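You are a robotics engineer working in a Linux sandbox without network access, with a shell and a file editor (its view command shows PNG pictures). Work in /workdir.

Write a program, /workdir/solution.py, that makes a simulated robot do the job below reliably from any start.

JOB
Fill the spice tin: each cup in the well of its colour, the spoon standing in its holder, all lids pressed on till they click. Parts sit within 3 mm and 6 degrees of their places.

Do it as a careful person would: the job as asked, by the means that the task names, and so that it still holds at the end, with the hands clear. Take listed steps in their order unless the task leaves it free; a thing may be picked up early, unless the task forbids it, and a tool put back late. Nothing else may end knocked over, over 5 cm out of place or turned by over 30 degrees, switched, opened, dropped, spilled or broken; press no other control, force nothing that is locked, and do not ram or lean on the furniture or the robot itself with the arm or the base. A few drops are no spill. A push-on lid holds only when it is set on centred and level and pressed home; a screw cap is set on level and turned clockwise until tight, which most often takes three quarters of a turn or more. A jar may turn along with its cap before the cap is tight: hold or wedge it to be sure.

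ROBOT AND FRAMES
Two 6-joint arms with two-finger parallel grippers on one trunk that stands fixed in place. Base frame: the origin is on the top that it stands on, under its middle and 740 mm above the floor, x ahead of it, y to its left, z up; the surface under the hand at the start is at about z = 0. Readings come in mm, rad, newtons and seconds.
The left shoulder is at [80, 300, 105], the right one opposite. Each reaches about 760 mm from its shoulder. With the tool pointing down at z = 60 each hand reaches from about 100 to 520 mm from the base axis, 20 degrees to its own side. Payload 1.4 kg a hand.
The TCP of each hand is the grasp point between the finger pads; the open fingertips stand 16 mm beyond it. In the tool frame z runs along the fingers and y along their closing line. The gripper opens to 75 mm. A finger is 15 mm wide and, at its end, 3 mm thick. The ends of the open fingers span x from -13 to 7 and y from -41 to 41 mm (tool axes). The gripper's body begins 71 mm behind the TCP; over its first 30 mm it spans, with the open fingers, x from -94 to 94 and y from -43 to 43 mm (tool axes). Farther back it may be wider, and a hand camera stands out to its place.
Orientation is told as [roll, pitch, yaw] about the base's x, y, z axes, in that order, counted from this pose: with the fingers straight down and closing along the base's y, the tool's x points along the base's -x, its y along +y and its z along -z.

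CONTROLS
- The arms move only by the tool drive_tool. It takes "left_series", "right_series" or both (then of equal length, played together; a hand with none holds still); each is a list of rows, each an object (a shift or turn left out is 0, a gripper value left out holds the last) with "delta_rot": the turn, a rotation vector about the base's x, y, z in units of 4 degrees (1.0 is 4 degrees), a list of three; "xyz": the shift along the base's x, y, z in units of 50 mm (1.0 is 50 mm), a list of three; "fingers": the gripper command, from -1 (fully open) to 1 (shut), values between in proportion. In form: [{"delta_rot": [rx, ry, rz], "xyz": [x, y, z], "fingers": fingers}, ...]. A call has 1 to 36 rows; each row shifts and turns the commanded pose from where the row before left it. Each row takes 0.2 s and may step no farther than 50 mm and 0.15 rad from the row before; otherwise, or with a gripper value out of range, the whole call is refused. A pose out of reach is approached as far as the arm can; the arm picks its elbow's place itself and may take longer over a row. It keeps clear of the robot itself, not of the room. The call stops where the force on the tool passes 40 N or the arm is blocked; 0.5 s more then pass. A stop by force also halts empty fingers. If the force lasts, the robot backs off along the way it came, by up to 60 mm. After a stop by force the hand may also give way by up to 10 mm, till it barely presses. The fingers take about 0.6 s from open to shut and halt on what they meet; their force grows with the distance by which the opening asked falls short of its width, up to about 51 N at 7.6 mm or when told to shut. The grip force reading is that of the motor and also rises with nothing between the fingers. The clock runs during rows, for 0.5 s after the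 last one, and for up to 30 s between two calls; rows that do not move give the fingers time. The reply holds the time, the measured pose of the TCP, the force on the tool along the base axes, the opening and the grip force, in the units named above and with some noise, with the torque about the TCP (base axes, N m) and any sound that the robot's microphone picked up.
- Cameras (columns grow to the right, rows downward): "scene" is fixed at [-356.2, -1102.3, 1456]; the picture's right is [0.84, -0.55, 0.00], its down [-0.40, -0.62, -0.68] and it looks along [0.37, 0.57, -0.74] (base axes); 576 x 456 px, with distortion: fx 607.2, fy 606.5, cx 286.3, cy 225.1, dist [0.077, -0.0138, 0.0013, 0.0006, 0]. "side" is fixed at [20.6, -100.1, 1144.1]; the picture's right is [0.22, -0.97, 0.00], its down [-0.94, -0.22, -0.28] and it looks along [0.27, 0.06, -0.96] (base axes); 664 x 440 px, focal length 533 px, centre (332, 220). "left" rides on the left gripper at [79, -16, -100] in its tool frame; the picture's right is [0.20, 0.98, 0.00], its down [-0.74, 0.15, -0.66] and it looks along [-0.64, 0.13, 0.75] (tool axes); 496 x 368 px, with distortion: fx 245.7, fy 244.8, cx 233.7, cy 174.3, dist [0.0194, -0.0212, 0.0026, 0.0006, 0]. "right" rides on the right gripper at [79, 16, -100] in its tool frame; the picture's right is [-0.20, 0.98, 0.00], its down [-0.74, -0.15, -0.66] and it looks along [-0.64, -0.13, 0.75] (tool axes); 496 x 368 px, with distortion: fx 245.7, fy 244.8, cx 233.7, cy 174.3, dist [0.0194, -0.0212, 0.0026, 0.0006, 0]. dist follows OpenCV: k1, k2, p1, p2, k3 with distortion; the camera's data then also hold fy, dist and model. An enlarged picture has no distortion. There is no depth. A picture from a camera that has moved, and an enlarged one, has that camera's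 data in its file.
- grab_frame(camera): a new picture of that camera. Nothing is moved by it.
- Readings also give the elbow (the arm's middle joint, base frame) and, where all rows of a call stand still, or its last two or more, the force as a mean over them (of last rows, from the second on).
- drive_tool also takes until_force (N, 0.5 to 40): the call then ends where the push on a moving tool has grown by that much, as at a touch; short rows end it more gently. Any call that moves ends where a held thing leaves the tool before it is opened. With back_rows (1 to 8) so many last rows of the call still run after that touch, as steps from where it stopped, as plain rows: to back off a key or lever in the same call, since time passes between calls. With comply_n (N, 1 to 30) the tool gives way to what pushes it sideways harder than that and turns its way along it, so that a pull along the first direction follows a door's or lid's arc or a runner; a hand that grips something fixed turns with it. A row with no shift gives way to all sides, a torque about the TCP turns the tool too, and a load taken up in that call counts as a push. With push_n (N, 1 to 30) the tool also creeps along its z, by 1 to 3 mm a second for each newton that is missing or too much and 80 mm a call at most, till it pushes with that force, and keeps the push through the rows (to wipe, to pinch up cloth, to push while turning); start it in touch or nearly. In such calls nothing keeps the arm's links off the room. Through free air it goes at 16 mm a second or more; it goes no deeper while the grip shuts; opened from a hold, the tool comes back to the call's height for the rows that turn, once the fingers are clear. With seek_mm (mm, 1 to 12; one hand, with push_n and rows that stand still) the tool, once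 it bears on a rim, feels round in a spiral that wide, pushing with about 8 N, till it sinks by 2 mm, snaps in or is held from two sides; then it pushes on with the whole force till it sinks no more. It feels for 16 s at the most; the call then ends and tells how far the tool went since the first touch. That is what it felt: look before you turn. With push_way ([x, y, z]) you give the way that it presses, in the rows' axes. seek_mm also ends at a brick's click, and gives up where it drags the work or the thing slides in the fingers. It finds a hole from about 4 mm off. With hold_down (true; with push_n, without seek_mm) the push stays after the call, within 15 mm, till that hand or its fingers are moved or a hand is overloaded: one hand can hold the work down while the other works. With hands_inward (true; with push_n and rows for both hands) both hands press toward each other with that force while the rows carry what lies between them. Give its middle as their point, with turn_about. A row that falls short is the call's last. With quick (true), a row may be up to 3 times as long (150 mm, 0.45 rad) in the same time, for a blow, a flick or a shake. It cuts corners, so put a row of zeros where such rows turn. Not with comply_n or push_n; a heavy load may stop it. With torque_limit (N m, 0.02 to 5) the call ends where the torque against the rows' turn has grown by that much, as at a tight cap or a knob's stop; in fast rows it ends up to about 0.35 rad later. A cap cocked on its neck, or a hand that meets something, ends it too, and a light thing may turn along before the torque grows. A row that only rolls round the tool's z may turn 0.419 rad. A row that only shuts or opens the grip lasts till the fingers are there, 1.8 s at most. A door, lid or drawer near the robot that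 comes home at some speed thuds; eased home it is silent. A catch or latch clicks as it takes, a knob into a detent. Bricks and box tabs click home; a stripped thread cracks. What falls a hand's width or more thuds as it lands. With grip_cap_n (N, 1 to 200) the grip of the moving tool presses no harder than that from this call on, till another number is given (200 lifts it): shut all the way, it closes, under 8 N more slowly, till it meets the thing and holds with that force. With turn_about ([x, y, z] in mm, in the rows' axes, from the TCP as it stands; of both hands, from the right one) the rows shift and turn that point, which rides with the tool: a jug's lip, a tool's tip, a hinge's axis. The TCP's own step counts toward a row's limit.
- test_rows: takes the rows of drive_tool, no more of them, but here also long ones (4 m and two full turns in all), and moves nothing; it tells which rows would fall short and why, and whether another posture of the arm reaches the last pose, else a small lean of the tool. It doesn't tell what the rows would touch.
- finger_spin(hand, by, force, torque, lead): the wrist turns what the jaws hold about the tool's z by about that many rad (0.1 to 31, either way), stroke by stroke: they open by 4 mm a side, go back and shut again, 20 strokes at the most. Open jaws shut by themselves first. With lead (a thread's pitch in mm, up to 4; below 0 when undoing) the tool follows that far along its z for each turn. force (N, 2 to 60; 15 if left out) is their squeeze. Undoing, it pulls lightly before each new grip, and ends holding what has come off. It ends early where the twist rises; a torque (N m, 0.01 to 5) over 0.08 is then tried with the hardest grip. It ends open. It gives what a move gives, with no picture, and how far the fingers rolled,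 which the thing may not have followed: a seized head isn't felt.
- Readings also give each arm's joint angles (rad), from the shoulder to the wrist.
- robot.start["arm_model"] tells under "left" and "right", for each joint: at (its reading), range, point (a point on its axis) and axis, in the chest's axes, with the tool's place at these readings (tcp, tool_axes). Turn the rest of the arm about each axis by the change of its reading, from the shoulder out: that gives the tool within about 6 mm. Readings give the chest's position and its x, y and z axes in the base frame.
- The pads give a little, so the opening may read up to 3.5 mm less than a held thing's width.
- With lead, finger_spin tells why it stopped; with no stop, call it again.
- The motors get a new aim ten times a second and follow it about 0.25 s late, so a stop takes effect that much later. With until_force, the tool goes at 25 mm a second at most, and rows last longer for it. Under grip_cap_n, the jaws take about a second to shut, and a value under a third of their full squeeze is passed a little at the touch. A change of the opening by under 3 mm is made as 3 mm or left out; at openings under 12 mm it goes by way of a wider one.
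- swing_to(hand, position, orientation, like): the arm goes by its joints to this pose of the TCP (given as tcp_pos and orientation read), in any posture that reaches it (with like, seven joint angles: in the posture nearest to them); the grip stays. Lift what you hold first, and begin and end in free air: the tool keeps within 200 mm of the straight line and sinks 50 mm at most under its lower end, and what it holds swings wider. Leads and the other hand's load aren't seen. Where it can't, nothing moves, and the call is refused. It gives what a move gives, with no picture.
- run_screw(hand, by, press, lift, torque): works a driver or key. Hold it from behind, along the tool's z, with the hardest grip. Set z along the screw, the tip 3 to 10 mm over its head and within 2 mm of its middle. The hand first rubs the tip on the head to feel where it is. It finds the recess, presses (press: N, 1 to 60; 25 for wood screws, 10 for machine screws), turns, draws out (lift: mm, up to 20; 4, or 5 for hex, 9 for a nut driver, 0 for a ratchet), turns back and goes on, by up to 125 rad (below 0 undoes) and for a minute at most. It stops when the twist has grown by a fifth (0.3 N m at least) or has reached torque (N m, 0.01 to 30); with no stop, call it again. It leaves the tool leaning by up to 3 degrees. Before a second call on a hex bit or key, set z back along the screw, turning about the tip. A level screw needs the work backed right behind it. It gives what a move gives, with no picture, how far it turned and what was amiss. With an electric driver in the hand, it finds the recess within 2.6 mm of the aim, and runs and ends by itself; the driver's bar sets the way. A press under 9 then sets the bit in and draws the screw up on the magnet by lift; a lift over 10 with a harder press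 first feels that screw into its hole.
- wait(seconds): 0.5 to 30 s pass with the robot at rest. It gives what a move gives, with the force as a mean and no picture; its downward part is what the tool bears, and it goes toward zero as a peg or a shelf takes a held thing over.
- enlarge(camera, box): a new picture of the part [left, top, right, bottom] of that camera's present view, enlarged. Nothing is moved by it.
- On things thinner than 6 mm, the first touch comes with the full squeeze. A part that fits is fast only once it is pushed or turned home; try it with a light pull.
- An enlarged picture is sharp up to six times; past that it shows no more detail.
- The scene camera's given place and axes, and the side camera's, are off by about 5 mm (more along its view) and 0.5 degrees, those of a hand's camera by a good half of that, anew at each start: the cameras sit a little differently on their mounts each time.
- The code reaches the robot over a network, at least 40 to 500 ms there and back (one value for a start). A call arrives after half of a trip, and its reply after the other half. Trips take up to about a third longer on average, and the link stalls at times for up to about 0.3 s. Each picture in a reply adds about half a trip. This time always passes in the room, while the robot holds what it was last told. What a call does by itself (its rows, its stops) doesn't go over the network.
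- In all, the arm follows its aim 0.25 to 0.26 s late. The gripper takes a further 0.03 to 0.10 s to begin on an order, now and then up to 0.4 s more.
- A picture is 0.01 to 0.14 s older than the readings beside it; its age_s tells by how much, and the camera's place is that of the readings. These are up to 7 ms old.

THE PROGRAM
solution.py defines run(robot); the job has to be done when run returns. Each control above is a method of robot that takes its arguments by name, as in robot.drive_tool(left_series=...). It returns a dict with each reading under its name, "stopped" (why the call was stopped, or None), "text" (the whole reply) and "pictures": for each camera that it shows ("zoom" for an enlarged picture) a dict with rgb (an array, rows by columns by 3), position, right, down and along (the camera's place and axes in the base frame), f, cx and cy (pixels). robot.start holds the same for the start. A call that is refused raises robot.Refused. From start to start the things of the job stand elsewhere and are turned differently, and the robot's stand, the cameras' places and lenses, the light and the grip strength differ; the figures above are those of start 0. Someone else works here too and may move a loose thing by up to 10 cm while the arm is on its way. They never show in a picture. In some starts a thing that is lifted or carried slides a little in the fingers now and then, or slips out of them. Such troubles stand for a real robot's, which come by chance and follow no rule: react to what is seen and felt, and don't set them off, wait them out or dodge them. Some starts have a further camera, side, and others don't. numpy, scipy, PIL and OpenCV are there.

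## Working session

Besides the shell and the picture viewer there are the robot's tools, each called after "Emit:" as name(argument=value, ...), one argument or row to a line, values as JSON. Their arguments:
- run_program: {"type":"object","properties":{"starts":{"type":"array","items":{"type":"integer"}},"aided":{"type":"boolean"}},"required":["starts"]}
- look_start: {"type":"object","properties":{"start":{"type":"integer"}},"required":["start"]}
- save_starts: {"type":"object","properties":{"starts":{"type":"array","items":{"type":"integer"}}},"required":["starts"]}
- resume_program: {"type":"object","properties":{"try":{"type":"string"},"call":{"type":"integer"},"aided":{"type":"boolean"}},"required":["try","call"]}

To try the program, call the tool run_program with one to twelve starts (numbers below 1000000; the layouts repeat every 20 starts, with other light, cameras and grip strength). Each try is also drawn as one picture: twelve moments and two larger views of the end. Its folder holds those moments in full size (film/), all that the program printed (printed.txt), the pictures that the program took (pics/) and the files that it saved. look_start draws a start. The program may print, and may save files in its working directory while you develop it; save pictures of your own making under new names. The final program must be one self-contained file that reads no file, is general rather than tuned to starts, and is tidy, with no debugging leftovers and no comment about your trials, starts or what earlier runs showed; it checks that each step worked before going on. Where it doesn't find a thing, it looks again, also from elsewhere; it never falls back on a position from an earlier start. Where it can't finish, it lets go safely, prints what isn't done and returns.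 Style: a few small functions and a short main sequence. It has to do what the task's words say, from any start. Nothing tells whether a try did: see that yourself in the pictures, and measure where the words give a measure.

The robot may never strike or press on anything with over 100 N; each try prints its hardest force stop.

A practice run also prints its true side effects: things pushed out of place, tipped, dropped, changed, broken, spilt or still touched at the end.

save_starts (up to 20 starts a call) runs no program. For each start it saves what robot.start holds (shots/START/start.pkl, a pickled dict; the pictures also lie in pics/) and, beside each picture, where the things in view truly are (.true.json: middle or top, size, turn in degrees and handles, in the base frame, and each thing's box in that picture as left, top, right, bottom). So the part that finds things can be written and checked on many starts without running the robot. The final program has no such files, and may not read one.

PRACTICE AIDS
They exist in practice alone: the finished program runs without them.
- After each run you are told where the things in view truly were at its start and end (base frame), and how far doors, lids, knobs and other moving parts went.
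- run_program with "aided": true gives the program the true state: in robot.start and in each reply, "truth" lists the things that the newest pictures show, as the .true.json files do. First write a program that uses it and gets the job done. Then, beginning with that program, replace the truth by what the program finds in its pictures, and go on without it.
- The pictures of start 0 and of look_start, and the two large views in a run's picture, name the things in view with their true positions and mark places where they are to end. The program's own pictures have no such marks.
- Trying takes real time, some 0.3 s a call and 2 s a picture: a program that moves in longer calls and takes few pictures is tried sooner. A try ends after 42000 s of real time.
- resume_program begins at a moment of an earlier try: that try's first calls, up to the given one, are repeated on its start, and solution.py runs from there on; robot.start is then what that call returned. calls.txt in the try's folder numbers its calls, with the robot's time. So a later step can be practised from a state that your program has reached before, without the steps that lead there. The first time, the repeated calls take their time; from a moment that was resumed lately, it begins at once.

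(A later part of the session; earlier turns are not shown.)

```bash
cd /workdir && cat src/h_job.py src/m_main.py; cat src/z_dev.py; cat x5.py u.py x8.py o.py
```

```text
# ---------------------------------------------------------------- finding things

SWEEP = [(250, -270, -70), (290, -130, -70), (310, 40, -70), (330, -40, 70), (310, 150, 70), (260, 320, 70)]


def lookouts(arm, shift=(0, 0)):
    """Poses from which the arm's camera overlooks its side of the table."""
    places = [(np.array([x + shift[0], arm.chain.base[1] + y + shift[1], 135]), yaw) for x, y, yaw in SWEEP]
    return [(place, tool_axes(yaw, 8)) for place, yaw in places
            if place[1] < 480 and arm.reaches(place, tool_axes(yaw, 8))]


def survey(scene):
    """Sweep each camera over the table: once to see how it sits on its hand, and back to see what is where."""
    for arm in (scene.right, scene.left):
        make_way(scene, arm)
        stations, views = lookouts(arm), []
        for place, axes in stations[1:]:
            arm.swing(place, axes)
            views.append(scene.frame(arm))
        balance(arm, views)
        calibrate(arm, views)
        for place, axes in stations[::-1]:
            arm.swing(place, axes)
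            scene.look(arm)
            scene.spots |= {spot for spot in Plan(scene.frame(arm), 0).bare_table() if 170 < spot[0] < 450}
        note("mount", arm.mount, np.degrees(rotvec(arm.skew)), arm.shift)
    on_tray = [thing.place for thing in scene.loose() if thing.place[1] > find(scene, "tin").place[1] + 100]
    scene.spots |= {tuple(((a + b) / 2).round()) for a, b in itertools.combinations_with_replacement(on_tray, 2)}
    note("survey", len(scene.things), [thing.name for thing in scene.things if thing.proof < 1])


def search(scene, name):
    """Look from place after place, beginning over the one where such a thing was last seen."""
    last, stations = at_height(scene.last_seen.get(name, scene.right.place), 135), []
    for arm in (scene.right, scene.left):
        yaw = bearing(last - arm.chain.base)
        stations += [(arm, last - back * heading(yaw), tool_axes(yaw, 15)) for back in (0, 45)]
        stations += [(arm, *pose) for shift in ((0, 0), (-70, 65), (30, -60)) for pose in lookouts(arm, shift)]
    for arm, place, axes in sorted(stations, key=lambda station: apart(station[1], last)):
        if not arm.held and arm.reaches(place, axes) and room_to_robot(scene, arm, place, axes, 15) > 0:
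            make_way(scene, arm)
            arm.swing(place, axes, opening=FULL_OPEN)
            scene.look(arm)
            note("search", name, place)
            if scene.known(name):
                return
            if astray(scene, name):
                raise Trouble(f"the {name} has fallen into the tin")
    raise Trouble(f"the {name} is not to be found")


def find(scene, name):
    """A loose thing of that name, well seen and near the right arm. If none is known, the cameras search for one."""
    if not scene.known(name):
        search(scene, name)
    return max(scene.known(name), key=lambda each: (min(each.proof, 1.2), -apart(each.place, scene.right.chain.base)))


def relay(scene, thing, goal, leans):
    """If it helps, move the thing to a free spot from which the right hand can take it to its goal."""
    def awkward(spot):
        right, left = apart(spot, scene.right.chain.base), apart(spot, scene.left.chain.base)
        return max(right, left - 60) + 2 * max(240 - right, 0) - 3 * min(room_at(scene, thing, spot), 30)

    for spot in sorted(free_spots(scene, thing), key=awkward)[:5]:
        for arm in (scene.left, scene.right) if plan_grasp(scene, scene.right, thing, spot, goal, leans) else ():
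            grasp = plan_grasp(scene, arm, thing, thing.place, spot, ANY_LEAN)
            if grasp:
                note("relay", thing.name, thing.place, spot, grasp.lean, arm.side)
                pick(scene, thing, grasp)
                set_down(scene, arm, spot, arm.grasp.leave)
                return True
    return False


def astray(scene, name):
    """The thing of that name that an earlier try has left in the tin, if there is one."""
    return next((thing for thing in scene.packed(name) if not thing.seated), None)


def fetch(scene, name, goal):
    """Pick a thing up with the right hand, in such a way that it can be set down at `goal`."""
    thing = astray(scene, name) or find(scene, name)
    for leans in LEANS:
        grasp = plan_grasp(scene, scene.right, thing, thing.pose()[0], goal, leans)
        if grasp is None and thing.parent is None and relay(scene, thing, goal, leans):
            grasp = plan_grasp(scene, scene.right, thing, thing.place, goal, ANY_LEAN)
        if grasp:
            note("fetch", name, thing.pose()[0], grasp.lean)
            pick(scene, thing, grasp)
            return thing
    thing.proof = 0            # it may be no such thing at all
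    raise Trouble(f"there is no way to move the {name}")


# ---------------------------------------------------------------- the steps

def sits_right(thing, seat):
    """Whether a thing that has just been seen is upright at its seat, a place in its parent's frame."""
    off, tilt = thing.place - seat, np.degrees(np.hypot(*thing.axes[:2, 2]))
    note("seated", thing.name, off, tilt, true(None, thing))
    if np.hypot(*off[:2]) < 3.5 and off[2] < 3.5 and tilt < 6:
        thing.place, thing.axes, thing.seated = at_height(thing.place, seat[2]), turned(yaw_of(thing.axes)), True
    return thing.seated


def check_seat(scene, arm, thing, seat):
    rise_clear(scene, arm)
    as_left = poses([thing])
    if thing not in scene.look(arm, thing) or not sits_right(thing, seat):
        put(as_left)                # the next look is not to start from what may be a wrong fit
        raise Trouble(f"the {thing.name} does not sit right")


def review(scene, name, base, seat):
    """Look from elsewhere at a thing that an earlier try has left in the tin, and return it."""
    thing = astray(scene, name)
    if thing:
        thing.attach(base)
        thing.place, thing.axes = at_height(thing.place, min(thing.place[2], seat[2] + 3)), turned(yaw_of(thing.axes))
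        make_way(scene, scene.right)
        overlook(scene, scene.right, thing, thing.pose()[0], 50)
    return thing


def sits_after_all(scene, name, seat):
    thing = review(scene, name, find(scene, "tin"), seat)
    return thing is not None and sits_right(thing, seat)


def overlook(scene, arm, thing, point, least, yaws=None):
    """Look at a thing from at least so far before and above a point of it, toward the first of `yaws` that will do."""
    yaws = bearing(point - arm.chain.base) + np.array([0, 25, -25, 50, -50]) if yaws is None else yaws
    for yaw, distance in itertools.product(yaws, range(least, 340, 10)):
        tcp = at_height(point - distance * heading(yaw), np.clip(distance + 10, 145, 190))
        if arm.reaches(tcp, tool_axes(yaw, 33)):
            arm.swing(tcp, tool_axes(yaw, 33))
            return expect(scene, arm, thing)
    raise Trouble(f"the {arm.side} hand cannot get a view of the {thing.name}")


def line_up(scene, arm, view):
    """Correct the hand's place by where its camera shows the holder and the rim just behind it."""
    points, ways = open_edges(view, scene.tin, scene.things)
    distance = np.linalg.norm(points - scene.tin.world(HOLDER), axis=1)
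    if (distance < 7).sum() > 10:           # else the tin's wall hides the holder
        arm.adjust(-seek(view, points[distance < 32], ways[distance < 32], 14))


def tip_shows_wrongly(spoon, tin, brass):
    """Whether there is brass where the holder ought to hide the spoon's tip."""
    tip, mouth = spoon.world(UP), tin.world(HOLDER)
    inside = apart(tip, mouth) < 4 and tip[2] < mouth[2] - 5.5
    return inside and sample(brass.lab, brass.pixels(tip)[None, None]).max() > 60


def watch(scene, arm, helper):
    """See the held spoon's handle and the holder from two sides, since one camera cannot tell depth finely enough."""
    spoon, tin, views = arm.held, scene.tin, [scene.frame(arm), scene.frame(helper)]
    points = np.vstack([spoon.corners(4), tin.world(HOLDER + 12 * heading(np.arange(0, 360, 30)) - 10 * UP)])
    near, far = ((scene.close_up(view, points) + [view])[0] for view in views)
    brass = brass_only(near), brass_only(far)
    support = fit([views[1], far], [tin], {tin: ([0, 0, 1], [1, 1, 0])}, scene.things)
    pinch, handle = spoon.parent, Thing("handle", HANDLE, np.zeros(3), parent=spoon)
    for _ in range(2):
        line_up(scene, arm, near)
        was, sight = pinch.place, unit(pinch.place - near.place)
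        support.update(fit(brass, [handle], {pinch: ([3, 3, 3], [10, 0.7, 10])}, [tin],
                           blurs=(8, 6, 5, 4, 3, 3, 2, 2, 1, 1, 0.5)))
        deeper = sight * (sight @ (pinch.place - was))        # an error of the arm rather than of the grip
        pinch.place = pinch.place - deeper
        arm.adjust(arm.axes @ deeper)
    note("watch", np.array(list(support.values())) * 100, arm.shift, [bool(tip_shows_wrongly(spoon, tin, view)) for view in brass])
    if min(support.values()) < 0.5 or not holds(arm, spoon):
        raise Trouble("the spoon is not seen at its holder")
    if any(tip_shows_wrongly(spoon, tin, view) for view in brass):
        raise Trouble("the spoon's tip is not where it seemed to be")


def plan_spoon(scene, spoon, goal):
    """No hand can take the spoon over from the other, so one has to lean far enough to reach both ends."""
    for lean, (arm, yaw) in itertools.product(range(15, 70, 5), ((scene.left, -90), (scene.right, 90))):
        grasp = plan_grasp(scene, arm, spoon, spoon.pose()[0], goal, (lean,), yaw + yaw_of(spoon.pose()[1]))
        if grasp:
            return grasp
    raise Trouble("there is no way to move the spoon")


def fetch_spoon(scene):
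    """Pick the spoon up, unless a hand holds it already; return the arm that has it."""
    for arm in (scene.left, scene.right):
        if arm.held:
            return arm
    spoon = astray(scene, "spoon") or find(scene, "spoon")
    grasp = plan_spoon(scene, spoon, find(scene, "tin").world(HOLDER - 10 * UP))
    make_way(scene, grasp.arm)
    overlook(scene, grasp.arm, spoon, spoon.pose()[0], 50)
    pick(scene, spoon, grasp)
    return grasp.arm


def stand_spoon(scene):
    """One hand sets the handle into the mouth of the holder and lets it slide home; the other one watches."""
    seat = at_height(HOLDER, 12)
    if sits_after_all(scene, "spoon", seat):
        return
    arm = fetch_spoon(scene)
    spoon, grasp, helper, tin = arm.held, arm.grasp, scene.other(arm), find(scene, "tin")
    make_way(scene, arm)
    overlook(scene, arm, tin, tin.world(HOLDER), 170)
    mouth = tin.world(HOLDER)
    carry(arm, mouth, grasp.leave)
    across = np.arange(72, 135, 12) if helper is scene.right else -np.arange(66, 105, 12)
    overlook(scene, helper, tin, mouth, 170, yaw_of(grasp.leave) + across)
    arm.adjust(tin.world(HOLDER) - mouth)           # both hands now count from the same mouth
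    scene.last_look.pop(arm)
    arm.land(*holding_pose(arm, at_height(tin.world(HOLDER), 58), grasp.leave), spoon.grip.carry - 58)
    watch(scene, arm, helper)
    insert(arm, tin, HOLDER - 6 * UP, 5, 0.9, lambda: watch(scene, arm, helper))
    let_go(arm, tin, 15)
    spoon.place = seat
    rise_clear(scene, arm)
    check_seat(scene, helper, spoon, seat)
    park(scene, helper)


def plan_twist(scene, spoon):
    """How the right hand can pinch the standing spoon's bowl and turn it square.

    A pinch on its faces is best, as it pulls a bowl that stands askew into line; else its edges have to do."""
    arm, foot, off = scene.right, spoon.pose()[0], wrap(yaw_of(spoon.axes))
    for (across, askew), lean in itertools.product(((90, 15), (90, 30), (0, 0)), (25, 30, 20, 35, 15)):
        yaw = yaw_of(scene.tin.axes) + across
        take, leave = tool_axes(yaw + off - askew, lean), tool_axes(yaw, lean)
        grasp = Grasp(arm, foot, foot, yaw, lean, np.array([-1.5, 0, 16]), take, leave)
        tcp = pinch_place(spoon, grasp)
        if all(arm.reaches(tcp + UP * rise, axes) and room_to_robot(scene, arm, tcp, axes, lean) > 0
               for axes, rise in ((take, headroom(spoon)), (take, 0), (leave, 0), (leave, 25))):
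            return grasp
    raise Trouble("there is no way to turn the spoon")


def twist(arm, grasp):
    """Pinch lightly, turn about the pinch point, and let go."""
    opening = arm.width
    try:
        arm.grip(0, grip_cap_n=8)
        note("pinched", arm.width, true_spoon())
        if not 2 < arm.width < 17:
            raise Trouble("the fingers missed the spoon")
        arm.swing(arm.world(grasp.pad) - grasp.leave @ grasp.pad, grasp.leave)
        note("turned", arm.width, true_spoon())
    finally:
        arm.grip(opening)


def square_spoon(scene):
    """Turn the standing spoon till its bowl faces the middle of the tin."""
    arm, tin, spoon = scene.right, find(scene, "tin"), scene.packed("spoon")[0]
    make_way(scene, arm)
    for _ in range(2):
        grasp = plan_twist(scene, spoon)
        arm.swing(pinch_place(spoon, grasp) + UP * headroom(spoon), grasp.take, opening=25)
        expect(scene, arm, tin)
        scene.look(arm, spoon)
        note("twist", grasp.lean, grasp.yaw, yaw_of(tin.axes), wrap(yaw_of(spoon.axes)), true_spoon())
    straddle(scene, spoon, grasp)
    twist(arm, grasp)
    note("twisted", wrap(yaw_of(arm.axes) - yaw_of(tin.axes)), tin.local(arm.world(grasp.pad)))
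    spoon.axes = np.eye(3)
    rise_clear(scene, arm)
    expect(scene, arm, spoon)
    note("squared", np.degrees(rotvec(spoon.axes)), true_spoon())
    if abs(wrap(yaw_of(spoon.axes))) > 9:
        raise Trouble("the spoon does not face the middle of the tin")


def seat_cup(scene, name):
    arm, tin, seat = scene.right, find(scene, "tin"), WELLS[name] + UP * 4
    if sits_after_all(scene, name, seat):
        return
    cup = fetch(scene, name, tin.world(seat))
    carry_over(scene, arm, tin.world(seat))
    insert(arm, tin, seat, 7.7, 1.3, lambda: check_hold(scene, arm, tin))
    let_go(arm, tin, 61)
    check_seat(scene, arm, cup, seat)


def press_on(scene, name, base, seat, depth):
    """Set a lid on, let go of its knob, and press beside the knob till it clicks."""
    arm, tin, lid = scene.right, find(scene, "tin"), astray(scene, name)
    if not (lid and arm.clicked):
        review(scene, name, base, seat)
        lid = fetch(scene, name, base.world(seat))
        carry_over(scene, arm, base.world(seat))
        insert(arm, base, seat + UP, depth, 1.0, lambda: check_hold(scene, arm, tin))
        let_go(arm, base, lid.grip.width + 6)
        arm.lift(-6)
        arm.press((10, 16, 22, 28, 33))
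        rise_clear(scene, arm)
    if not arm.clicked:
        raise Trouble(f"the {name} did not click")
    lid.parent, lid.place, lid.axes, lid.seated = base, seat, np.eye(3), True


def close_cup(scene, name):
    press_on(scene, "lid", scene.packed(name)[0], UP * 37, 5)


def close_tin(scene):
    press_on(scene, "big lid", scene.tin, UP * 41, 8)


# ---------------------------------------------------------------- the job

def recover(scene, arm, keep_spoon):
    """After a trouble: note what has slipped out, raise the hand, and stand down what it still holds."""
    thing = arm.held
    if thing and (arm.clicked or not holds(arm, thing)):
        over_tin = scene.tin and apart(thing.pose()[0], scene.tin.place) < TIN.radius
        let_go(arm, scene.tin if over_tin else None, thing.grip.width + 5)
        if not over_tin:
            scene.forget(thing)
    rise_clear(scene, arm)
    if arm.held:
        arm.lift(max(headroom(thing), 0))
        if not (keep_spoon and thing.name == "spoon"):
            put_away(scene, arm)
    elif thing:
        scene.look(arm)


def attempt(label, action, *arguments):
    """Tell whether the action came off."""
    try:
        action(*arguments)
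        return True
    except Trouble as trouble:
        report(f"Trouble with {label}: {trouble}")
        return False


def persist(scene, label, step, *arguments):
    """Do a step, trying again after troubles; tell whether it got done."""
    for tries_left in range(5, -1, -1):
        if attempt(label, step, scene, *arguments):
            note("DONE", label)
            return True
        for arm in (scene.left, scene.right):
            if not any(attempt("recovering", recover, scene, arm, tries_left > 0) for _ in range(3)):
                return False
    return False


def park_both(scene):
    park(scene, scene.left)
    park(scene, scene.right)


def job_steps():
    """The spoon is squared twice, since the fingers brush it as they set in the cups beside it."""
    return ([("the survey", survey), ("the spoon", stand_spoon), ("squaring the spoon", square_spoon)]
            + [(f"the {name} cup", seat_cup, name) for name in WELLS]
            + [("squaring the spoon again", square_spoon)]
            + [(f"the lid of the {name} cup", close_cup, name) for name in WELLS]
            + [("the big lid", close_tin)])


def run(robot):
    scene, undone, stuck = Scene(robot), [], False
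    for label, step, *arguments in job_steps():
        if stuck or not persist(scene, label, step, *arguments):
            undone.append(label)
            stuck |= step is not square_spoon          # no other step builds on that one
    persist(scene, "parking", park_both)
    print("Not done: " + ", ".join(undone) if undone else "The tin is filled and closed.")


import pickle
LOG=[]
class Spy:
    """dev only: records every call"""
    def __init__(s,robot): s.r=robot; s.start=robot.start; s.Refused=robot.Refused; s.tag=''; s.scene=None; s.n=0; s.first=0
    def __getattr__(s,name):
        f=getattr(s.r,name)
        def call(**kw):
            r=f(**kw);s.n+=1;SPY[0]=s
            st=snap(s.scene) if name=='grab_frame' and s.scene else None
            LOG.append(dict(name=name,kw=kw,tag=s.tag,r={k:({c:dict(p,rgb=cv2.imencode('.png',p['rgb'])[1]) for c,p in v.items()} if k=='pictures' and v else v) for k,v in r.items()},state=st))
            if r.get('stopped') or (name=='drive_tool' and any(w in r['text'].lower() for w in('click','sound','thud','heard'))): note('REPLY',r.get('stopped'),r.get('heard'))
            return r
        return call
    def save(s,**extra):
        b=pickle.dumps(dict(log=LOG,start=s.start,first=s.first,**extra))
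        for i in range(0,len(b),35000000): open('log%02d.part'%(i//35000000),'wb').write(b[i:i+35000000])
SPY=[None]
def snap(S):
    ix={id(t):i for i,t in enumerate(S.things)}
    def par(t):
        p=t.parent
        return None if p is None else ix[id(p)] if id(p) in ix else (p.parent.side,p.place.copy(),p.axes.copy())
    return dict(spots=set(S.spots),more=[(t.light,t.proof,t.seated) for t in S.things],gain={a.side:a.gain for a in(S.left,S.right)},things=[(t.name,t.place.copy(),t.axes.copy(),par(t)) for t in S.things],arms={a.side:(a.skew,a.shift,a.mount,a.yaw_doubt,a.slack.copy(),(S.last_look.get(a,[None])[0],a.looked)) for a in(S.left,S.right)},sums={a.side:a.tilt_sums.copy() for a in(S.left,S.right)})
def note(*a):
    t=' '.join(map(str,['[%d]'%(SPY[0].n if SPY[0] else 0),*[np.round(x,1).tolist() if isinstance(x,(np.ndarray,float)) else x for x in a]]))
    if SPY[0]: open('notes.txt','a').write(t+'\n')
    if not SPY[0] or a[0] in('TROUBLE','END'): print(t[:150],flush=True)
def report(t): note("TROUBLE",t[13:])
def restore(S,st):
    A={'left':S.left,'right':S.right};S.things=[]
    for n,p,a,par in st['things']:
        sh={'tin':TIN,'lid':LID,'big lid':BIG_LID,'spoon':SPOON}.get(n,CUP);S.things.append(Thing(n,sh,p,a) if n!='spoon' else Spoon(n,SPOON if par is not None else SPOON_IN_STAND,p,a))
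    for a in A.values(): a.held=None
    S.spots=st.get('spots',set())
    for i,t in enumerate(S.things): t.light,t.proof,t.seated=st['more'][i] if 'more' in st else (0.,2.,isinstance(st['things'][i][3],int))
    for t,(n,p,a,par) in zip(S.things,st['things']):
        if isinstance(par,int): t.parent=S.things[par]
        elif par: t.parent=Body(par[1],par[2],A[par[0]]);A[par[0]].held=t
    S.tin=next(iter(S.loose('tin')),None)
    for s,a in A.items():
        a.skew,a.shift,a.mount,a.yaw_doubt,a.slack,ll=st['arms'][s];a.place,a.axes=a.read_tcp+a.shift,a.skew@a.read_axes
        S.last_look.pop(a,None)
        if 'gain' in st: a.gain=st['gain'][s]
        a.looked=np.full(6,np.inf) if ll[1] is None else ll[1]
        if ll[0] is not None: S.last_look[a]=(ll[0],{})
        a.tilt_sums=st['sums'][s].copy() if 'sums' in st else np.r_[np.c_[1e3*np.eye(2),np.zeros((2,6)),1e3*rotvec(a.skew)[:2]],1e6*np.eye(8,9)[2:]]
def begin(robot):
    robot=Spy(robot)
    if 'STATE' in globals(): robot.start={**STATE['start'],**robot.start};robot.n=robot.first=STATE['call']
    S=Scene(robot);robot.scene=S
    if 'STATE' in globals(): restore(S,STATE['state']);S.last_seen.update(globals().get('LAST',{}))
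    return robot,S
def true(S,thing):
    T=[l['r'] for l in LOG[-3:] if 'truth' in l['r']]
    if not T: return ''
    T=T[-1]['truth'];tin=[t for t in T if t['name']=='round spice tin']
    if not tin: return ''
    c,A=np.array(tin[0]['centre']),turned(tin[0]['yaw']+90)
    L=sorted([t for t in T if thing.name in t['name'].replace('clear ','') and apart(t['centre'],c)<110],key=lambda t:apart(t['centre'],thing.pose()[0]))[:1]
    return ' '.join('TRUE %s z%g t%s'%(((t['centre']-c)@A)[:2].round(1).tolist(),t['foot_top_z'][0],t.get('tilt')) for t in L)
def true_spoon():
    for l in LOG[::-1][:3]:
        T=l['r'].get('truth') or [];s=[t for t in T if 'spoon' in t['name']];t=[t for t in T if t['name']=='round spice tin']
        if s and t:
            s,t=s[0],t[0];c,A=np.array(t['centre']),turned(t['yaw']+90)
            return 'TRUE yaw %d tilt %s at %s z%g tin %s %g'%(wrap(s['yaw']-t['yaw']),s.get('tilt'),((s['centre']-c)@A)[:2].round(1).tolist(),s['foot_top_z'][0],t['centre'][:2],t['yaw'])
    return ''
def run(robot):
    robot,S=begin(robot)
    try:
        done=[t.name for t in S.packed() if t.seated]+['lid of the '+t.parent.name for t in S.packed('lid') if t.seated]+['survey']*('STATE' in globals())
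        steps=job_steps();k=max([i+1 for i,s in enumerate(steps) if s[0][4:].replace(' cup','') in done],default=0);undone=[]
        for s in steps[k:globals().get('UPTO',99)]:
            if not persist(S,*s):
                undone.append(s[0])
                if s[1] is not square_spoon: break
        persist(S,'parking',park_both)
        note('END',undone)
    finally: robot.save()
UPTO=8;LAST={'chilli':np.array([397,-150,8.])}
# drop practice: each thing is let go once somewhere along a carry
_carry=carry;DROP={}
def carry(arm, goal, axes):
    if DROP.get('armed') and (DROP['rng'].random()<0.35 or apart(goal,DROP['S'].tin.place)<90):
        DROP['armed']=False;f=DROP['rng'].uniform(.1,1);tcp,ax=holding_pose(arm, at_height(goal, arm.held.grip.carry + 3), axes)
        F=arm.follow
        def cut(path,**o):
            n=max(2,int(round(f*len(path))));F(path[:n-1]);F(path[n-1:n+1],opening=arm.width+14)
        arm.follow=cut;arm.swing(tcp,ax);del arm.follow
        arm.grip(0);arm.robot.wait(seconds=2);nm={'lid':'cup lid','big lid':'window'}.get(arm.held.name,arm.held.name)
        T=sum((arm.robot.grab_frame(camera=c)['truth'] for c in('scene',arm.side)),[])
        tin=[t for t in T if 'tin' in t['name']];T=sorted([t for t in T if nm in t['name'] and not (nm=='cup lid' and t['centre'][2]==53 and t['tilt']==0)],key=lambda t:apart(t['centre'],arm.place))
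        note('TROUBLE','DROP',arm.held.name,arm.place[:2].round(),*([T[0]['centre'],T[0]['tilt'],'r',tin and round(apart(T[0]['centre'],tin[0]['centre']))] if T else []))
        raise Trouble('left the tool')
    _carry(arm,goal,axes)
_search=search
def search(scene,name):
    if DROP.get('lost')==name: raise Trouble('lost')
    DROP['lost']=name;_search(scene,name);DROP['lost']=None
def report(t):
    note('TROUBLE' if not t.endswith(('lost','left the tool')) else 'T',t[13:])
def run(robot):
    robot,S=begin(robot)
    DROP.update(S=S,rng=np.random.default_rng(int(abs(robot.start['left_tcp_pos'][0]*1000+robot.start['right_tcp_pos'][2]*10))))
    try:
        for step in job_steps():
            if STOP in step[0]: break
            DROP['armed']=WHICH(step[0]);DROP['lost']=None
            if not persist(S,*step): note('TROUBLE','FAILED',step[0])
        persist(S,'parking',park_both)
    finally: robot.save()
STOP='lid';WHICH=lambda s:'cup' in s
```

Emit:
run_program(
  starts=[413,414,415,416,417,418,419,420,422,426],
)

```text
start 413: the program ran to its end; ended at 1172 s after 805 calls; force stops 0; side effects: none; picture: runs/053_start413/film.png
truly, at the start (base frame, mm): round spice tin middle [359.0, -201.0, 25.0], turned -79.0 degrees; little brass spoon middle [456.0, 272.0, 30.0], turned -90.0 degrees; mustard cup middle [245.0, -3.0, 25.0], turned -90.0 degrees; masoor cup middle [246.0, 89.0, 25.0], turned -90.0 degrees; turmeric cup middle [247.0, 181.0, 25.0], turned -90.0 degrees; fennel cup middle [248.0, 273.0, 25.0], turned -90.0 degrees; cumin cup middle [349.0, -4.0, 25.0], turned -90.0 degrees; chilli cup middle [350.0, 88.0, 25.0], turned -90.0 degrees; urad cup middle [351.0, 180.0, 25.0], turned -90.0 degrees; clear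 cup lid middle [352.0, 272.0, 16.0], turned -90.0 degrees; clear cup lid middle [453.0, -4.0, 16.0], turned -90.0 degrees; clear cup lid middle [454.0, 88.0, 16.0], turned -90.0 degrees; clear cup lid middle [455.0, 180.0, 16.0], turned -90.0 degrees; clear cup lid middle [241.0, -400.0, 16.0], turned -87.0 degrees; clear cup lid middle [345.0, -395.0, 16.0], turned -87.0 degrees; clear cup lid middle [449.0, -389.0, 16.0], turned -87.0 degrees
truly, at the end (base frame, mm): round spice tin middle [363.0, -201.0, 25.0], turned -79.0 degrees; little brass spoon middle [444.0, -185.0, 38.0], turned -80.0 degrees; mustard cup middle [409.0, -160.0, 25.0], turned -90.0 degrees; masoor cup middle [306.0, -181.0, 25.0], turned -177.0 degrees; turmeric cup middle [363.0, -200.0, 25.0], turned -81.0 degrees; fennel cup middle [351.0, -140.0, 25.0], turned 89.0 degrees; cumin cup middle [316.0, -241.0, 25.0], turned -108.0 degrees; chilli cup middle [375.0, -260.0, 25.0], turned -94.0 degrees; urad cup middle [421.0, -221.0, 25.0], turned -146.0 degrees; clear cup lid middle [351.0, -140.0, 53.0], turned -176.0 degrees; clear cup lid middle [409.0, -160.0, 53.0], turned -110.0 degrees; clear cup lid middle [375.0, -260.0, 53.0], turned -174.0 degrees; clear cup lid middle [316.0, -241.0, 53.0], turned 178.0 degrees; clear cup lid middle [306.0, -181.0, 53.0], turned -30.0 degrees; clear cup lid middle [363.0, -200.0, 53.0], turned -49.0 degrees; clear cup lid middle [421.0, -221.0, 53.0], turned -62.0 degrees
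The tin is filled and closed.

start 414: the program ran to its end; ended at 1447 s after 938 calls; force stops 0; side effects: none; picture: runs/053_start414/film.png
truly, at the start (base frame, mm): round spice tin middle [385.0, -101.0, 25.0], turned -89.0 degrees; little brass spoon middle [456.0, 367.0, 30.0], turned -92.0 degrees; mustard cup middle [240.0, 97.0, 25.0], turned -92.0 degrees; masoor cup middle [242.0, 189.0, 25.0], turned -92.0 degrees; turmeric cup middle [245.0, 281.0, 25.0], turned -92.0 degrees; fennel cup middle [248.0, 373.0, 25.0], turned -92.0 degrees; cumin cup middle [344.0, 94.0, 25.0], turned -92.0 degrees; chilli cup middle [346.0, 186.0, 25.0], turned -92.0 degrees; urad cup middle [349.0, 278.0, 25.0], turned -92.0 degrees; clear cup lid middle [352.0, 370.0, 16.0], turned -92.0 degrees; clear cup lid middle [448.0, 91.0, 16.0], turned -92.0 degrees; clear cup lid middle [450.0, 183.0, 16.0], turned -92.0 degrees; clear cup lid middle [453.0, 275.0, 16.0], turned -92.0 degrees; clear cup lid middle [246.0, -290.0, 16.0], turned -88.0 degrees; clear cup lid middle [350.0, -285.0, 16.0], turned -88.0 degrees; clear cup lid middle [454.0, -281.0, 16.0], turned -88.0 degrees
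truly, at the end (base frame, mm): round spice tin middle [386.0, -101.0, 25.0], turned -89.0 degrees; little brass spoon middle [467.0, -100.0, 38.0], turned 180.0 degrees; mustard cup middle [439.0, -69.0, 25.0], turned -107.0 degrees; masoor cup middle [333.0, -70.0, 25.0], turned 139.0 degrees; turmeric cup middle [386.0, -102.0, 25.0], turned 176.0 degrees; fennel cup middle [386.0, -40.0, 25.0], turned -137.0 degrees; cumin cup middle [333.0, -132.0, 25.0], turned -127.0 degrees; chilli cup middle [386.0, -161.0, 25.0], turned -134.0 degrees; urad cup middle [439.0, -131.0, 25.0], turned 138.0 degrees; clear cup lid middle [333.0, -70.0, 53.0], turned 161.0 degrees; clear cup lid middle [386.0, -161.0, 53.0], turned -177.0 degrees; clear cup lid middle [333.0, -132.0, 53.0], turned -178.0 degrees; clear cup lid middle [386.0, -40.0, 53.0], turned 176.0 degrees; clear cup lid middle [386.0, -102.0, 53.0], turned -53.0 degrees; clear cup lid middle [439.0, -131.0, 53.0], turned -66.0 degrees; clear cup lid middle [439.0, -69.0, 53.0], turned -60.0 degrees
Trouble with the turmeric cup: the turmeric is not where it was
The tin is filled and closed.

start 415: the program ran to its end; ended at 1453 s after 987 calls; force stops 0; side effects: none; picture: runs/053_start415/film.png
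truly, at the start (base frame, mm): round spice tin middle [383.0, -100.0, 25.0], turned -87.0 degrees; little brass spoon middle [442.0, 367.0, 30.0], turned -86.0 degrees; mustard cup middle [253.0, 77.0, 25.0], turned -86.0 degrees; masoor cup middle [247.0, 169.0, 25.0], turned -86.0 degrees; turmeric cup middle [240.0, 260.0, 25.0], turned -86.0 degrees; fennel cup middle [234.0, 352.0, 25.0], turned -86.0 degrees; cumin cup middle [357.0, 84.0, 25.0], turned -86.0 degrees; chilli cup middle [350.0, 176.0, 25.0], turned -86.0 degrees; urad cup middle [344.0, 268.0, 25.0], turned -86.0 degrees; clear cup lid middle [338.0, 359.0, 16.0], turned -86.0 degrees; clear cup lid middle [460.0, 91.0, 16.0], turned -86.0 degrees; clear cup lid middle [454.0, 183.0, 16.0], turned -86.0 degrees; clear cup lid middle [448.0, 275.0, 16.0], turned -86.0 degrees; clear cup lid middle [254.0, -275.0, 16.0], turned -91.0 degrees; clear cup lid middle [358.0, -276.0, 16.0], turned -91.0 degrees; clear cup lid middle [462.0, -278.0, 16.0], turned -91.0 degrees
truly, at the end (base frame, mm): round spice tin middle [383.0, -100.0, 25.0], turned -87.0 degrees; little brass spoon middle [464.0, -96.0, 38.0], turned -88.0 degrees; mustard cup middle [435.0, -66.0, 25.0], turned -97.0 degrees; masoor cup middle [328.0, -71.0, 25.0], turned 155.0 degrees; turmeric cup middle [382.0, -100.0, 25.0], turned 171.0 degrees; fennel cup middle [380.0, -38.0, 25.0], turned -155.0 degrees; cumin cup middle [331.0, -134.0, 25.0], turned -112.0 degrees; chilli cup middle [386.0, -161.0, 25.0], turned -121.0 degrees; urad cup middle [437.0, -128.0, 25.0], turned 140.0 degrees; clear cup lid middle [328.0, -71.0, 53.0], turned 165.0 degrees; clear cup lid middle [386.0, -161.0, 53.0], turned -170.0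 degrees; clear cup lid middle [331.0, -134.0, 53.0], turned -170.0 degrees; clear cup lid middle [380.0, -38.0, 53.0], turned -178.0 degrees; clear cup lid middle [382.0, -100.0, 53.0], turned -70.0 degrees; clear cup lid middle [437.0, -128.0, 53.0], turned -72.0 degrees; clear cup lid middle [435.0, -66.0, 53.0], turned -64.0 degrees
Trouble with squaring the spoon: the spoon does not face the middle of the tin
Trouble with the cumin cup: stopped in row 6 (right hand): the held thing left the tool; the commanded pose is now the measured one
The tin is filled and closed.

start 416: the program ran to its end; ended at 1685 s after 942 calls; force stops 0; side effects: none; picture: runs/053_start416/film.png
truly, at the start (base frame, mm): round spice tin middle [402.0, -98.0, 25.0], turned -90.0 degrees; little brass spoon middle [442.0, 372.0, 30.0], turned -88.0 degrees; mustard cup middle [245.0, 88.0, 25.0], turned -88.0 degrees; masoor cup middle [242.0, 180.0, 25.0], turned -88.0 degrees; turmeric cup middle [238.0, 272.0, 25.0], turned -88.0 degrees; fennel cup middle [234.0, 364.0, 25.0], turned -88.0 degrees; cumin cup middle [349.0, 92.0, 25.0], turned -88.0 degrees; chilli cup middle [346.0, 184.0, 25.0], turned -88.0 degrees; urad cup middle [342.0, 276.0, 25.0], turned -88.0 degrees; clear cup lid middle [338.0, 368.0, 16.0], turned -88.0 degrees; clear cup lid middle [453.0, 96.0, 16.0], turned -88.0 degrees; clear cup lid middle [449.0, 188.0, 16.0], turned -88.0 degrees; clear cup lid middle [446.0, 280.0, 16.0], turned -88.0 degrees; clear cup lid middle [239.0, -269.0, 16.0], turned -91.0 degrees; clear cup lid middle [343.0, -271.0, 16.0], turned -91.0 degrees; clear cup lid middle [447.0, -273.0, 16.0], turned -91.0 degrees
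truly, at the end (base frame, mm): round spice tin middle [403.0, -98.0, 25.0], turned -90.0 degrees; little brass spoon middle [484.0, -98.0, 38.0], turned -90.0 degrees; mustard cup middle [455.0, -67.0, 25.0], turned -97.0 degrees; masoor cup middle [350.0, -67.0, 25.0], turned 135.0 degrees; turmeric cup middle [402.0, -98.0, 25.0], turned 159.0 degrees; fennel cup middle [403.0, -37.0, 25.0], turned -146.0 degrees; cumin cup middle [349.0, -128.0, 25.0], turned -116.0 degrees; chilli cup middle [403.0, -158.0, 25.0], turned -133.0 degrees; urad cup middle [455.0, -129.0, 25.0], turned 129.0 degrees; clear cup lid middle [350.0, -67.0, 53.0], turned 154.0 degrees; clear cup lid middle [403.0, -158.0, 53.0], turned -174.0 degrees; clear cup lid middle [349.0, -128.0, 53.0], turned -177.0 degrees; clear cup lid middle [403.0, -37.0, 53.0], turned 175.0 degrees; clear cup lid middle [402.0, -98.0, 53.0], turned -67.0 degrees; clear cup lid middle [455.0, -129.0, 53.0], turned -74.0 degrees; clear cup lid middle [455.0, -67.0, 53.0], turned -66.0 degrees
Trouble with the lid of the chilli cup: the lid is not to be seen
The tin is filled and closed.

start 417: the program ran to its end; ended at 1144 s after 786 calls; force stops 0; side effects: none; picture: runs/053_start417/film.png
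truly, at the start (base frame, mm): round spice tin middle [407.0, -197.0, 25.0], turned -90.0 degrees; little brass spoon middle [468.0, 253.0, 30.0], turned -90.0 degrees; mustard cup middle [260.0, -23.0, 25.0], turned -90.0 degrees; masoor cup middle [260.0, 69.0, 25.0], turned -90.0 degrees; turmeric cup middle [260.0, 161.0, 25.0], turned -90.0 degrees; fennel cup middle [260.0, 253.0, 25.0], turned -90.0 degrees; cumin cup middle [364.0, -23.0, 25.0], turned -90.0 degrees; chilli cup middle [364.0, 69.0, 25.0], turned -90.0 degrees; urad cup middle [364.0, 161.0, 25.0], turned -90.0 degrees; clear cup lid middle [364.0, 253.0, 16.0], turned -90.0 degrees; clear cup lid middle [468.0, -23.0, 16.0], turned -90.0 degrees; clear cup lid middle [468.0, 69.0, 16.0], turned -90.0 degrees; clear cup lid middle [468.0, 161.0, 16.0], turned -90.0 degrees; clear cup lid middle [239.0, -387.0, 16.0], turned -87.0 degrees; clear cup lid middle [343.0, -383.0, 16.0], turned -87.0 degrees; clear cup lid middle [447.0, -378.0, 16.0], turned -87.0 degrees
truly, at the end (base frame, mm): round spice tin middle [407.0, -197.0, 25.0], turned -90.0 degrees; little brass spoon middle [489.0, -199.0, 38.0], turned -90.0 degrees; mustard cup middle [461.0, -168.0, 25.0], turned -94.0 degrees; masoor cup middle [354.0, -168.0, 25.0], turned 180.0 degrees; turmeric cup middle [406.0, -198.0, 25.0], turned -142.0 degrees; fennel cup middle [408.0, -137.0, 25.0], turned -82.0 degrees; cumin cup middle [354.0, -228.0, 25.0], turned -120.0 degrees; chilli cup middle [408.0, -259.0, 25.0], turned -100.0 degrees; urad cup middle [460.0, -229.0, 25.0], turned -174.0 degrees; clear cup lid middle [408.0, -137.0, 53.0], turned -165.0 degrees; clear cup lid middle [461.0, -168.0, 53.0], turned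 -106.0 degrees; clear cup lid middle [408.0, -259.0, 53.0], turned -161.0 degrees; clear cup lid middle [354.0, -228.0, 53.0], turned -169.0 degrees; clear cup lid middle [354.0, -168.0, 53.0], turned -34.0 degrees; clear cup lid middle [406.0, -198.0, 53.0], turned -55.0 degrees; clear cup lid middle [460.0, -229.0, 53.0], turned -65.0 degrees
Trouble with the chilli cup: the chilli is not to be seen
The tin is filled and closed.

start 418: the program ran to its end; ended at 1320 s after 871 calls; force stops 0; side effects: none; picture: runs/053_start418/film.png
truly, at the start (base frame, mm): round spice tin middle [382.0, -113.0, 25.0], turned -92.0 degrees; little brass spoon middle [443.0, 346.0, 30.0], turned -90.0 degrees; mustard cup middle [236.0, 69.0, 25.0], turned -90.0 degrees; masoor cup middle [235.0, 161.0, 25.0], turned -90.0 degrees; turmeric cup middle [235.0, 253.0, 25.0], turned -90.0 degrees; fennel cup middle [235.0, 345.0, 25.0], turned -90.0 degrees; cumin cup middle [340.0, 70.0, 25.0], turned -90.0 degrees; chilli cup middle [339.0, 162.0, 25.0], turned -90.0 degrees; urad cup middle [339.0, 254.0, 25.0], turned -90.0 degrees; clear cup lid middle [339.0, 346.0, 16.0], turned -90.0 degrees; clear cup lid middle [444.0, 70.0, 16.0], turned -90.0 degrees; clear cup lid middle [443.0, 162.0, 16.0], turned -90.0 degrees; clear cup lid middle [443.0, 254.0, 16.0], turned -90.0 degrees; clear cup lid middle [234.0, -294.0, 16.0], turned -89.0 degrees; clear cup lid middle [338.0, -291.0, 16.0], turned -89.0 degrees; clear cup lid middle [442.0, -289.0, 16.0], turned -89.0 degrees
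truly, at the end (base frame, mm): round spice tin middle [384.0, -113.0, 25.0], turned -92.0 degrees; little brass spoon middle [467.0, -116.0, 38.0], turned -93.0 degrees; mustard cup middle [439.0, -84.0, 25.0], turned -103.0 degrees; masoor cup middle [333.0, -80.0, 25.0], turned 138.0 degrees; turmeric cup middle [385.0, -113.0, 25.0], turned -147.0 degrees; fennel cup middle [387.0, -52.0, 25.0], turned -144.0 degrees; cumin cup middle [330.0, -142.0, 25.0], turned -131.0 degrees; chilli cup middle [383.0, -173.0, 25.0], turned -129.0 degrees; urad cup middle [435.0, -146.0, 25.0], turned 138.0 degrees; clear cup lid middle [387.0, -52.0, 53.0], turned 163.0 degrees; clear cup lid middle [439.0, -84.0, 53.0], turned -165.0 degrees; clear cup lid middle [383.0, -173.0, 53.0], turned 176.0 degrees; clear cup lid middle [330.0, -142.0, 53.0], turned 172.0 degrees; clear cup lid middle [333.0, -80.0, 53.0], turned -39.0 degrees; clear cup lid middle [385.0, -113.0, 53.0], turned -59.0 degrees; clear cup lid middle [435.0, -146.0, 53.0], turned -69.0 degrees
Trouble with the turmeric cup: the turmeric is not where it was
Trouble with the lid of the mustard cup: the lid is not to be seen
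The tin is filled and closed.

start 419: the program ran to its end; ended at 1603 s after 906 calls; force stops 0; side effects: none; picture: runs/053_start419/film.png
truly, at the start (base frame, mm): round spice tin middle [310.0, -105.0, 25.0], turned -85.0 degrees; little brass spoon middle [398.0, 365.0, 30.0], turned -91.0 degrees; mustard cup middle [184.0, 94.0, 25.0], turned -91.0 degrees; masoor cup middle [186.0, 186.0, 25.0], turned -91.0 degrees; turmeric cup middle [188.0, 278.0, 25.0], turned -91.0 degrees; fennel cup middle [190.0, 370.0, 25.0], turned -91.0 degrees; cumin cup middle [288.0, 92.0, 25.0], turned -91.0 degrees; chilli cup middle [290.0, 184.0, 25.0], turned -91.0 degrees; urad cup middle [292.0, 275.0, 25.0], turned -91.0 degrees; clear cup lid middle [294.0, 367.0, 16.0], turned -91.0 degrees; clear cup lid middle [392.0, 89.0, 16.0], turned -91.0 degrees; clear cup lid middle [394.0, 181.0, 16.0], turned -91.0 degrees; clear cup lid middle [396.0, 273.0, 16.0], turned -91.0 degrees; clear cup lid middle [198.0, -298.0, 16.0], turned -88.0 degrees; clear cup lid middle [302.0, -294.0, 16.0], turned -88.0 degrees; clear cup lid middle [406.0, -291.0, 16.0], turned -88.0 degrees
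truly, at the end (base frame, mm): round spice tin middle [314.0, -103.0, 25.0], turned -83.0 degrees; little brass spoon middle [396.0, -94.0, 38.0], turned -85.0 degrees; mustard cup middle [362.0, -67.0, 25.0], turned -113.0 degrees; masoor cup middle [257.0, -80.0, 25.0], turned 141.0 degrees; turmeric cup middle [314.0, -104.0, 25.0], turned 162.0 degrees; fennel cup middle [306.0, -43.0, 25.0], turned -169.0 degrees; cumin cup middle [265.0, -141.0, 25.0], turned -131.0 degrees; chilli cup middle [321.0, -164.0, 25.0], turned -129.0 degrees; urad cup middle [370.0, -128.0, 25.0], turned 148.0 degrees; clear cup lid middle [257.0, -80.0, 53.0], turned 163.0 degrees; clear cup lid middle [321.0, -164.0, 53.0], turned -166.0 degrees; clear cup lid middle [265.0, -141.0, 53.0], turned -171.0 degrees; clear cup lid middle [306.0, -43.0, 53.0], turned -180.0 degrees; clear cup lid middle [314.0, -104.0, 53.0], turned -26.0 degrees; clear cup lid middle [370.0, -128.0, 53.0], turned -58.0 degrees; clear cup lid middle [362.0, -67.0, 53.0], turned -52.0 degrees
Trouble with squaring the spoon: the spoon does not face the middle of the tin
The tin is filled and closed.

start 420: the program ran to its end; ended at 1645 s after 888 calls; force stops 0; side effects: none; picture: runs/053_start420/film.png
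truly, at the start (base frame, mm): round spice tin middle [377.0, -86.0, 25.0], turned -84.0 degrees; little brass spoon middle [447.0, 369.0, 30.0], turned -90.0 degrees; mustard cup middle [237.0, 94.0, 25.0], turned -90.0 degrees; masoor cup middle [237.0, 186.0, 25.0], turned -90.0 degrees; turmeric cup middle [238.0, 278.0, 25.0], turned -90.0 degrees; fennel cup middle [239.0, 370.0, 25.0], turned -90.0 degrees; cumin cup middle [341.0, 94.0, 25.0], turned -90.0 degrees; chilli cup middle [341.0, 186.0, 25.0], turned -90.0 degrees; urad cup middle [342.0, 278.0, 25.0], turned -90.0 degrees; clear cup lid middle [343.0, 370.0, 16.0], turned -90.0 degrees; clear cup lid middle [445.0, 93.0, 16.0], turned -90.0 degrees; clear cup lid middle [445.0, 185.0, 16.0], turned -90.0 degrees; clear cup lid middle [446.0, 277.0, 16.0], turned -90.0 degrees; clear cup lid middle [221.0, -308.0, 16.0], turned -84.0 degrees; clear cup lid middle [324.0, -297.0, 16.0], turned -84.0 degrees; clear cup lid middle [427.0, -285.0, 16.0], turned -84.0 degrees
truly, at the end (base frame, mm): round spice tin middle [377.0, -86.0, 25.0], turned -85.0 degrees; little brass spoon middle [459.0, -80.0, 38.0], turned -85.0 degrees; mustard cup middle [427.0, -52.0, 25.0], turned -104.0 degrees; masoor cup middle [322.0, -60.0, 25.0], turned 143.0 degrees; turmeric cup middle [377.0, -87.0, 25.0], turned 159.0 degrees; fennel cup middle [373.0, -25.0, 25.0], turned -151.0 degrees; cumin cup middle [327.0, -122.0, 25.0], turned -124.0 degrees; chilli cup middle [382.0, -147.0, 25.0], turned -134.0 degrees; urad cup middle [432.0, -112.0, 25.0], turned 134.0 degrees; clear cup lid middle [327.0, -122.0, 53.0], turned 152.0 degrees; clear cup lid middle [432.0, -112.0, 53.0], turned -176.0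 degrees; clear cup lid middle [427.0, -52.0, 53.0], turned -175.0 degrees; clear cup lid middle [382.0, -147.0, 53.0], turned 161.0 degrees; clear cup lid middle [322.0, -60.0, 53.0], turned -22.0 degrees; clear cup lid middle [373.0, -25.0, 53.0], turned -42.0 degrees; clear cup lid middle [377.0, -87.0, 53.0], turned -52.0 degrees
The tin is filled and closed.

start 422: the program ran to its end; ended at 2007 s after 966 calls; force stops 0; side effects: none; picture: runs/053_start422/film.png
truly, at the start (base frame, mm): round spice tin middle [393.0, -106.0, 25.0], turned -80.0 degrees; mustard cup middle [252.0, 90.0, 25.0], turned -88.0 degrees; masoor cup middle [248.0, 182.0, 25.0], turned -88.0 degrees; turmeric cup middle [245.0, 274.0, 25.0], turned -88.0 degrees; fennel cup middle [241.0, 366.0, 25.0], turned -88.0 degrees; cumin cup middle [356.0, 94.0, 25.0], turned -88.0 degrees; chilli cup middle [352.0, 186.0, 25.0], turned -88.0 degrees; urad cup middle [349.0, 278.0, 25.0], turned -88.0 degrees; clear cup lid middle [345.0, 369.0, 16.0], turned -88.0 degrees; clear cup lid middle [460.0, 98.0, 16.0], turned -88.0 degrees; clear cup lid middle [456.0, 189.0, 16.0], turned -88.0 degrees; clear cup lid middle [453.0, 281.0, 16.0], turned -88.0 degrees; clear cup lid middle [247.0, -294.0, 16.0], turned -92.0 degrees; clear cup lid middle [351.0, -297.0, 16.0], turned -92.0 degrees; clear cup lid middle [455.0, -300.0, 16.0], turned -92.0 degrees; big window lid middle [344.0, -472.0, 30.0], turned -92.0 degrees
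truly, at the end (base frame, mm): round spice tin middle [394.0, -106.0, 25.0], turned -80.0 degrees; mustard cup middle [441.0, -67.0, 25.0], turned -95.0 degrees; masoor cup middle [346.0, -145.0, 25.0], turned -111.0 degrees; turmeric cup middle [393.0, -106.0, 25.0], turned 170.0 degrees; fennel cup middle [384.0, -45.0, 25.0], turned -85.0 degrees; cumin cup middle [169.0, -31.0, 21.0], turned -125.0 degrees; chilli cup middle [404.0, -167.0, 25.0], turned -123.0 degrees; urad cup middle [452.0, -126.0, 25.0], turned 152.0 degrees; clear cup lid middle [345.0, 369.0, 16.0], turned -88.0 degrees; clear cup lid middle [456.0, 189.0, 16.0], turned -88.0 degrees; clear cup lid middle [453.0, 281.0, 16.0], turned -88.0 degrees; clear cup lid middle [247.0, -294.0, 16.0], turned -92.0 degrees; clear cup lid middle [351.0, -297.0, 16.0], turned -92.0 degrees; clear cup lid middle [455.0, -300.0, 16.0], turned -92.0 degrees; big window lid middle [344.0, -472.0, 30.0], turned -92.0 degrees; grey tray middle [355.0, -437.0, 6.0], turned -92.0 degrees
Trouble with the cumin cup: stopped in row 7 (right hand): the held thing left the tool; the commanded pose is now the measured one
Trouble with the masoor cup: the masoor is not to be found
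Trouble with the masoor cup: the masoor is not to be found
Trouble with the masoor cup: the masoor is not to be found
Trouble with the masoor cup: the masoor is not to be found
Trouble with the masoor cup: the masoor is not to be found
Trouble with the masoor cup: the masoor is not to be found
Not done: the masoor cup, squaring the spoon again, the lid of the turmeric cup, the lid of the urad cup, the lid of the mustard cup, the lid of the chilli cup, the lid of the cumin cup, the lid of the fennel cup, the lid of the masoor cup, the big lid

start 426: the program ran to its end; ended at 1163 s after 770 calls; force stops 0; side effects: none; picture: runs/053_start426/film.png
truly, at the start (base frame, mm): round spice tin middle [384.0, -300.0, 25.0], turned -88.0 degrees; little brass spoon middle [439.0, 176.0, 30.0], turned -87.0 degrees; mustard cup middle [245.0, -111.0, 25.0], turned -87.0 degrees; masoor cup middle [240.0, -19.0, 25.0], turned -87.0 degrees; turmeric cup middle [236.0, 73.0, 25.0], turned -87.0 degrees; fennel cup middle [231.0, 165.0, 25.0], turned -87.0 degrees; cumin cup middle [349.0, -105.0, 25.0], turned -87.0 degrees; chilli cup middle [344.0, -14.0, 25.0], turned -87.0 degrees; urad cup middle [339.0, 78.0, 25.0], turned -87.0 degrees; clear cup lid middle [335.0, 170.0, 16.0], turned -87.0 degrees; clear cup lid middle [453.0, -100.0, 16.0], turned -87.0 degrees; clear cup lid middle [448.0, -8.0, 16.0], turned -87.0 degrees; clear cup lid middle [443.0, 84.0, 16.0], turned -87.0 degrees; clear cup lid middle [243.0, -489.0, 16.0], turned -90.0 degrees; clear cup lid middle [347.0, -488.0, 16.0], turned -90.0 degrees; clear cup lid middle [451.0, -488.0, 16.0], turned -90.0 degrees
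truly, at the end (base frame, mm): round spice tin middle [385.0, -300.0, 25.0], turned -88.0 degrees; little brass spoon middle [467.0, -298.0, 38.0], turned -89.0 degrees; mustard cup middle [436.0, -268.0, 25.0], turned -88.0 degrees; masoor cup middle [330.0, -271.0, 25.0], turned -172.0 degrees; turmeric cup middle [384.0, -301.0, 25.0], turned -155.0 degrees; fennel cup middle [383.0, -239.0, 25.0], turned 146.0 degrees; cumin cup middle [332.0, -333.0, 25.0], turned -106.0 degrees; chilli cup middle [385.0, -361.0, 25.0], turned -59.0 degrees; urad cup middle [438.0, -330.0, 25.0], turned -146.0 degrees; clear cup lid middle [385.0, -361.0, 53.0], turned 164.0 degrees; clear cup lid middle [438.0, -330.0, 53.0], turned -119.0 degrees; clear cup lid middle [332.0, -333.0, 53.0], turned -145.0 degrees; clear cup lid middle [383.0, -239.0, 53.0], turned -171.0 degrees; clear cup lid middle [330.0, -271.0, 53.0], turned -37.0 degrees; clear cup lid middle [384.0, -301.0, 53.0], turned -54.0 degrees; clear cup lid middle [436.0, -268.0, 53.0], turned -59.0 degrees
Trouble with the lid of the chilli cup: the lid is not to be seen
The tin is filled and closed.
```

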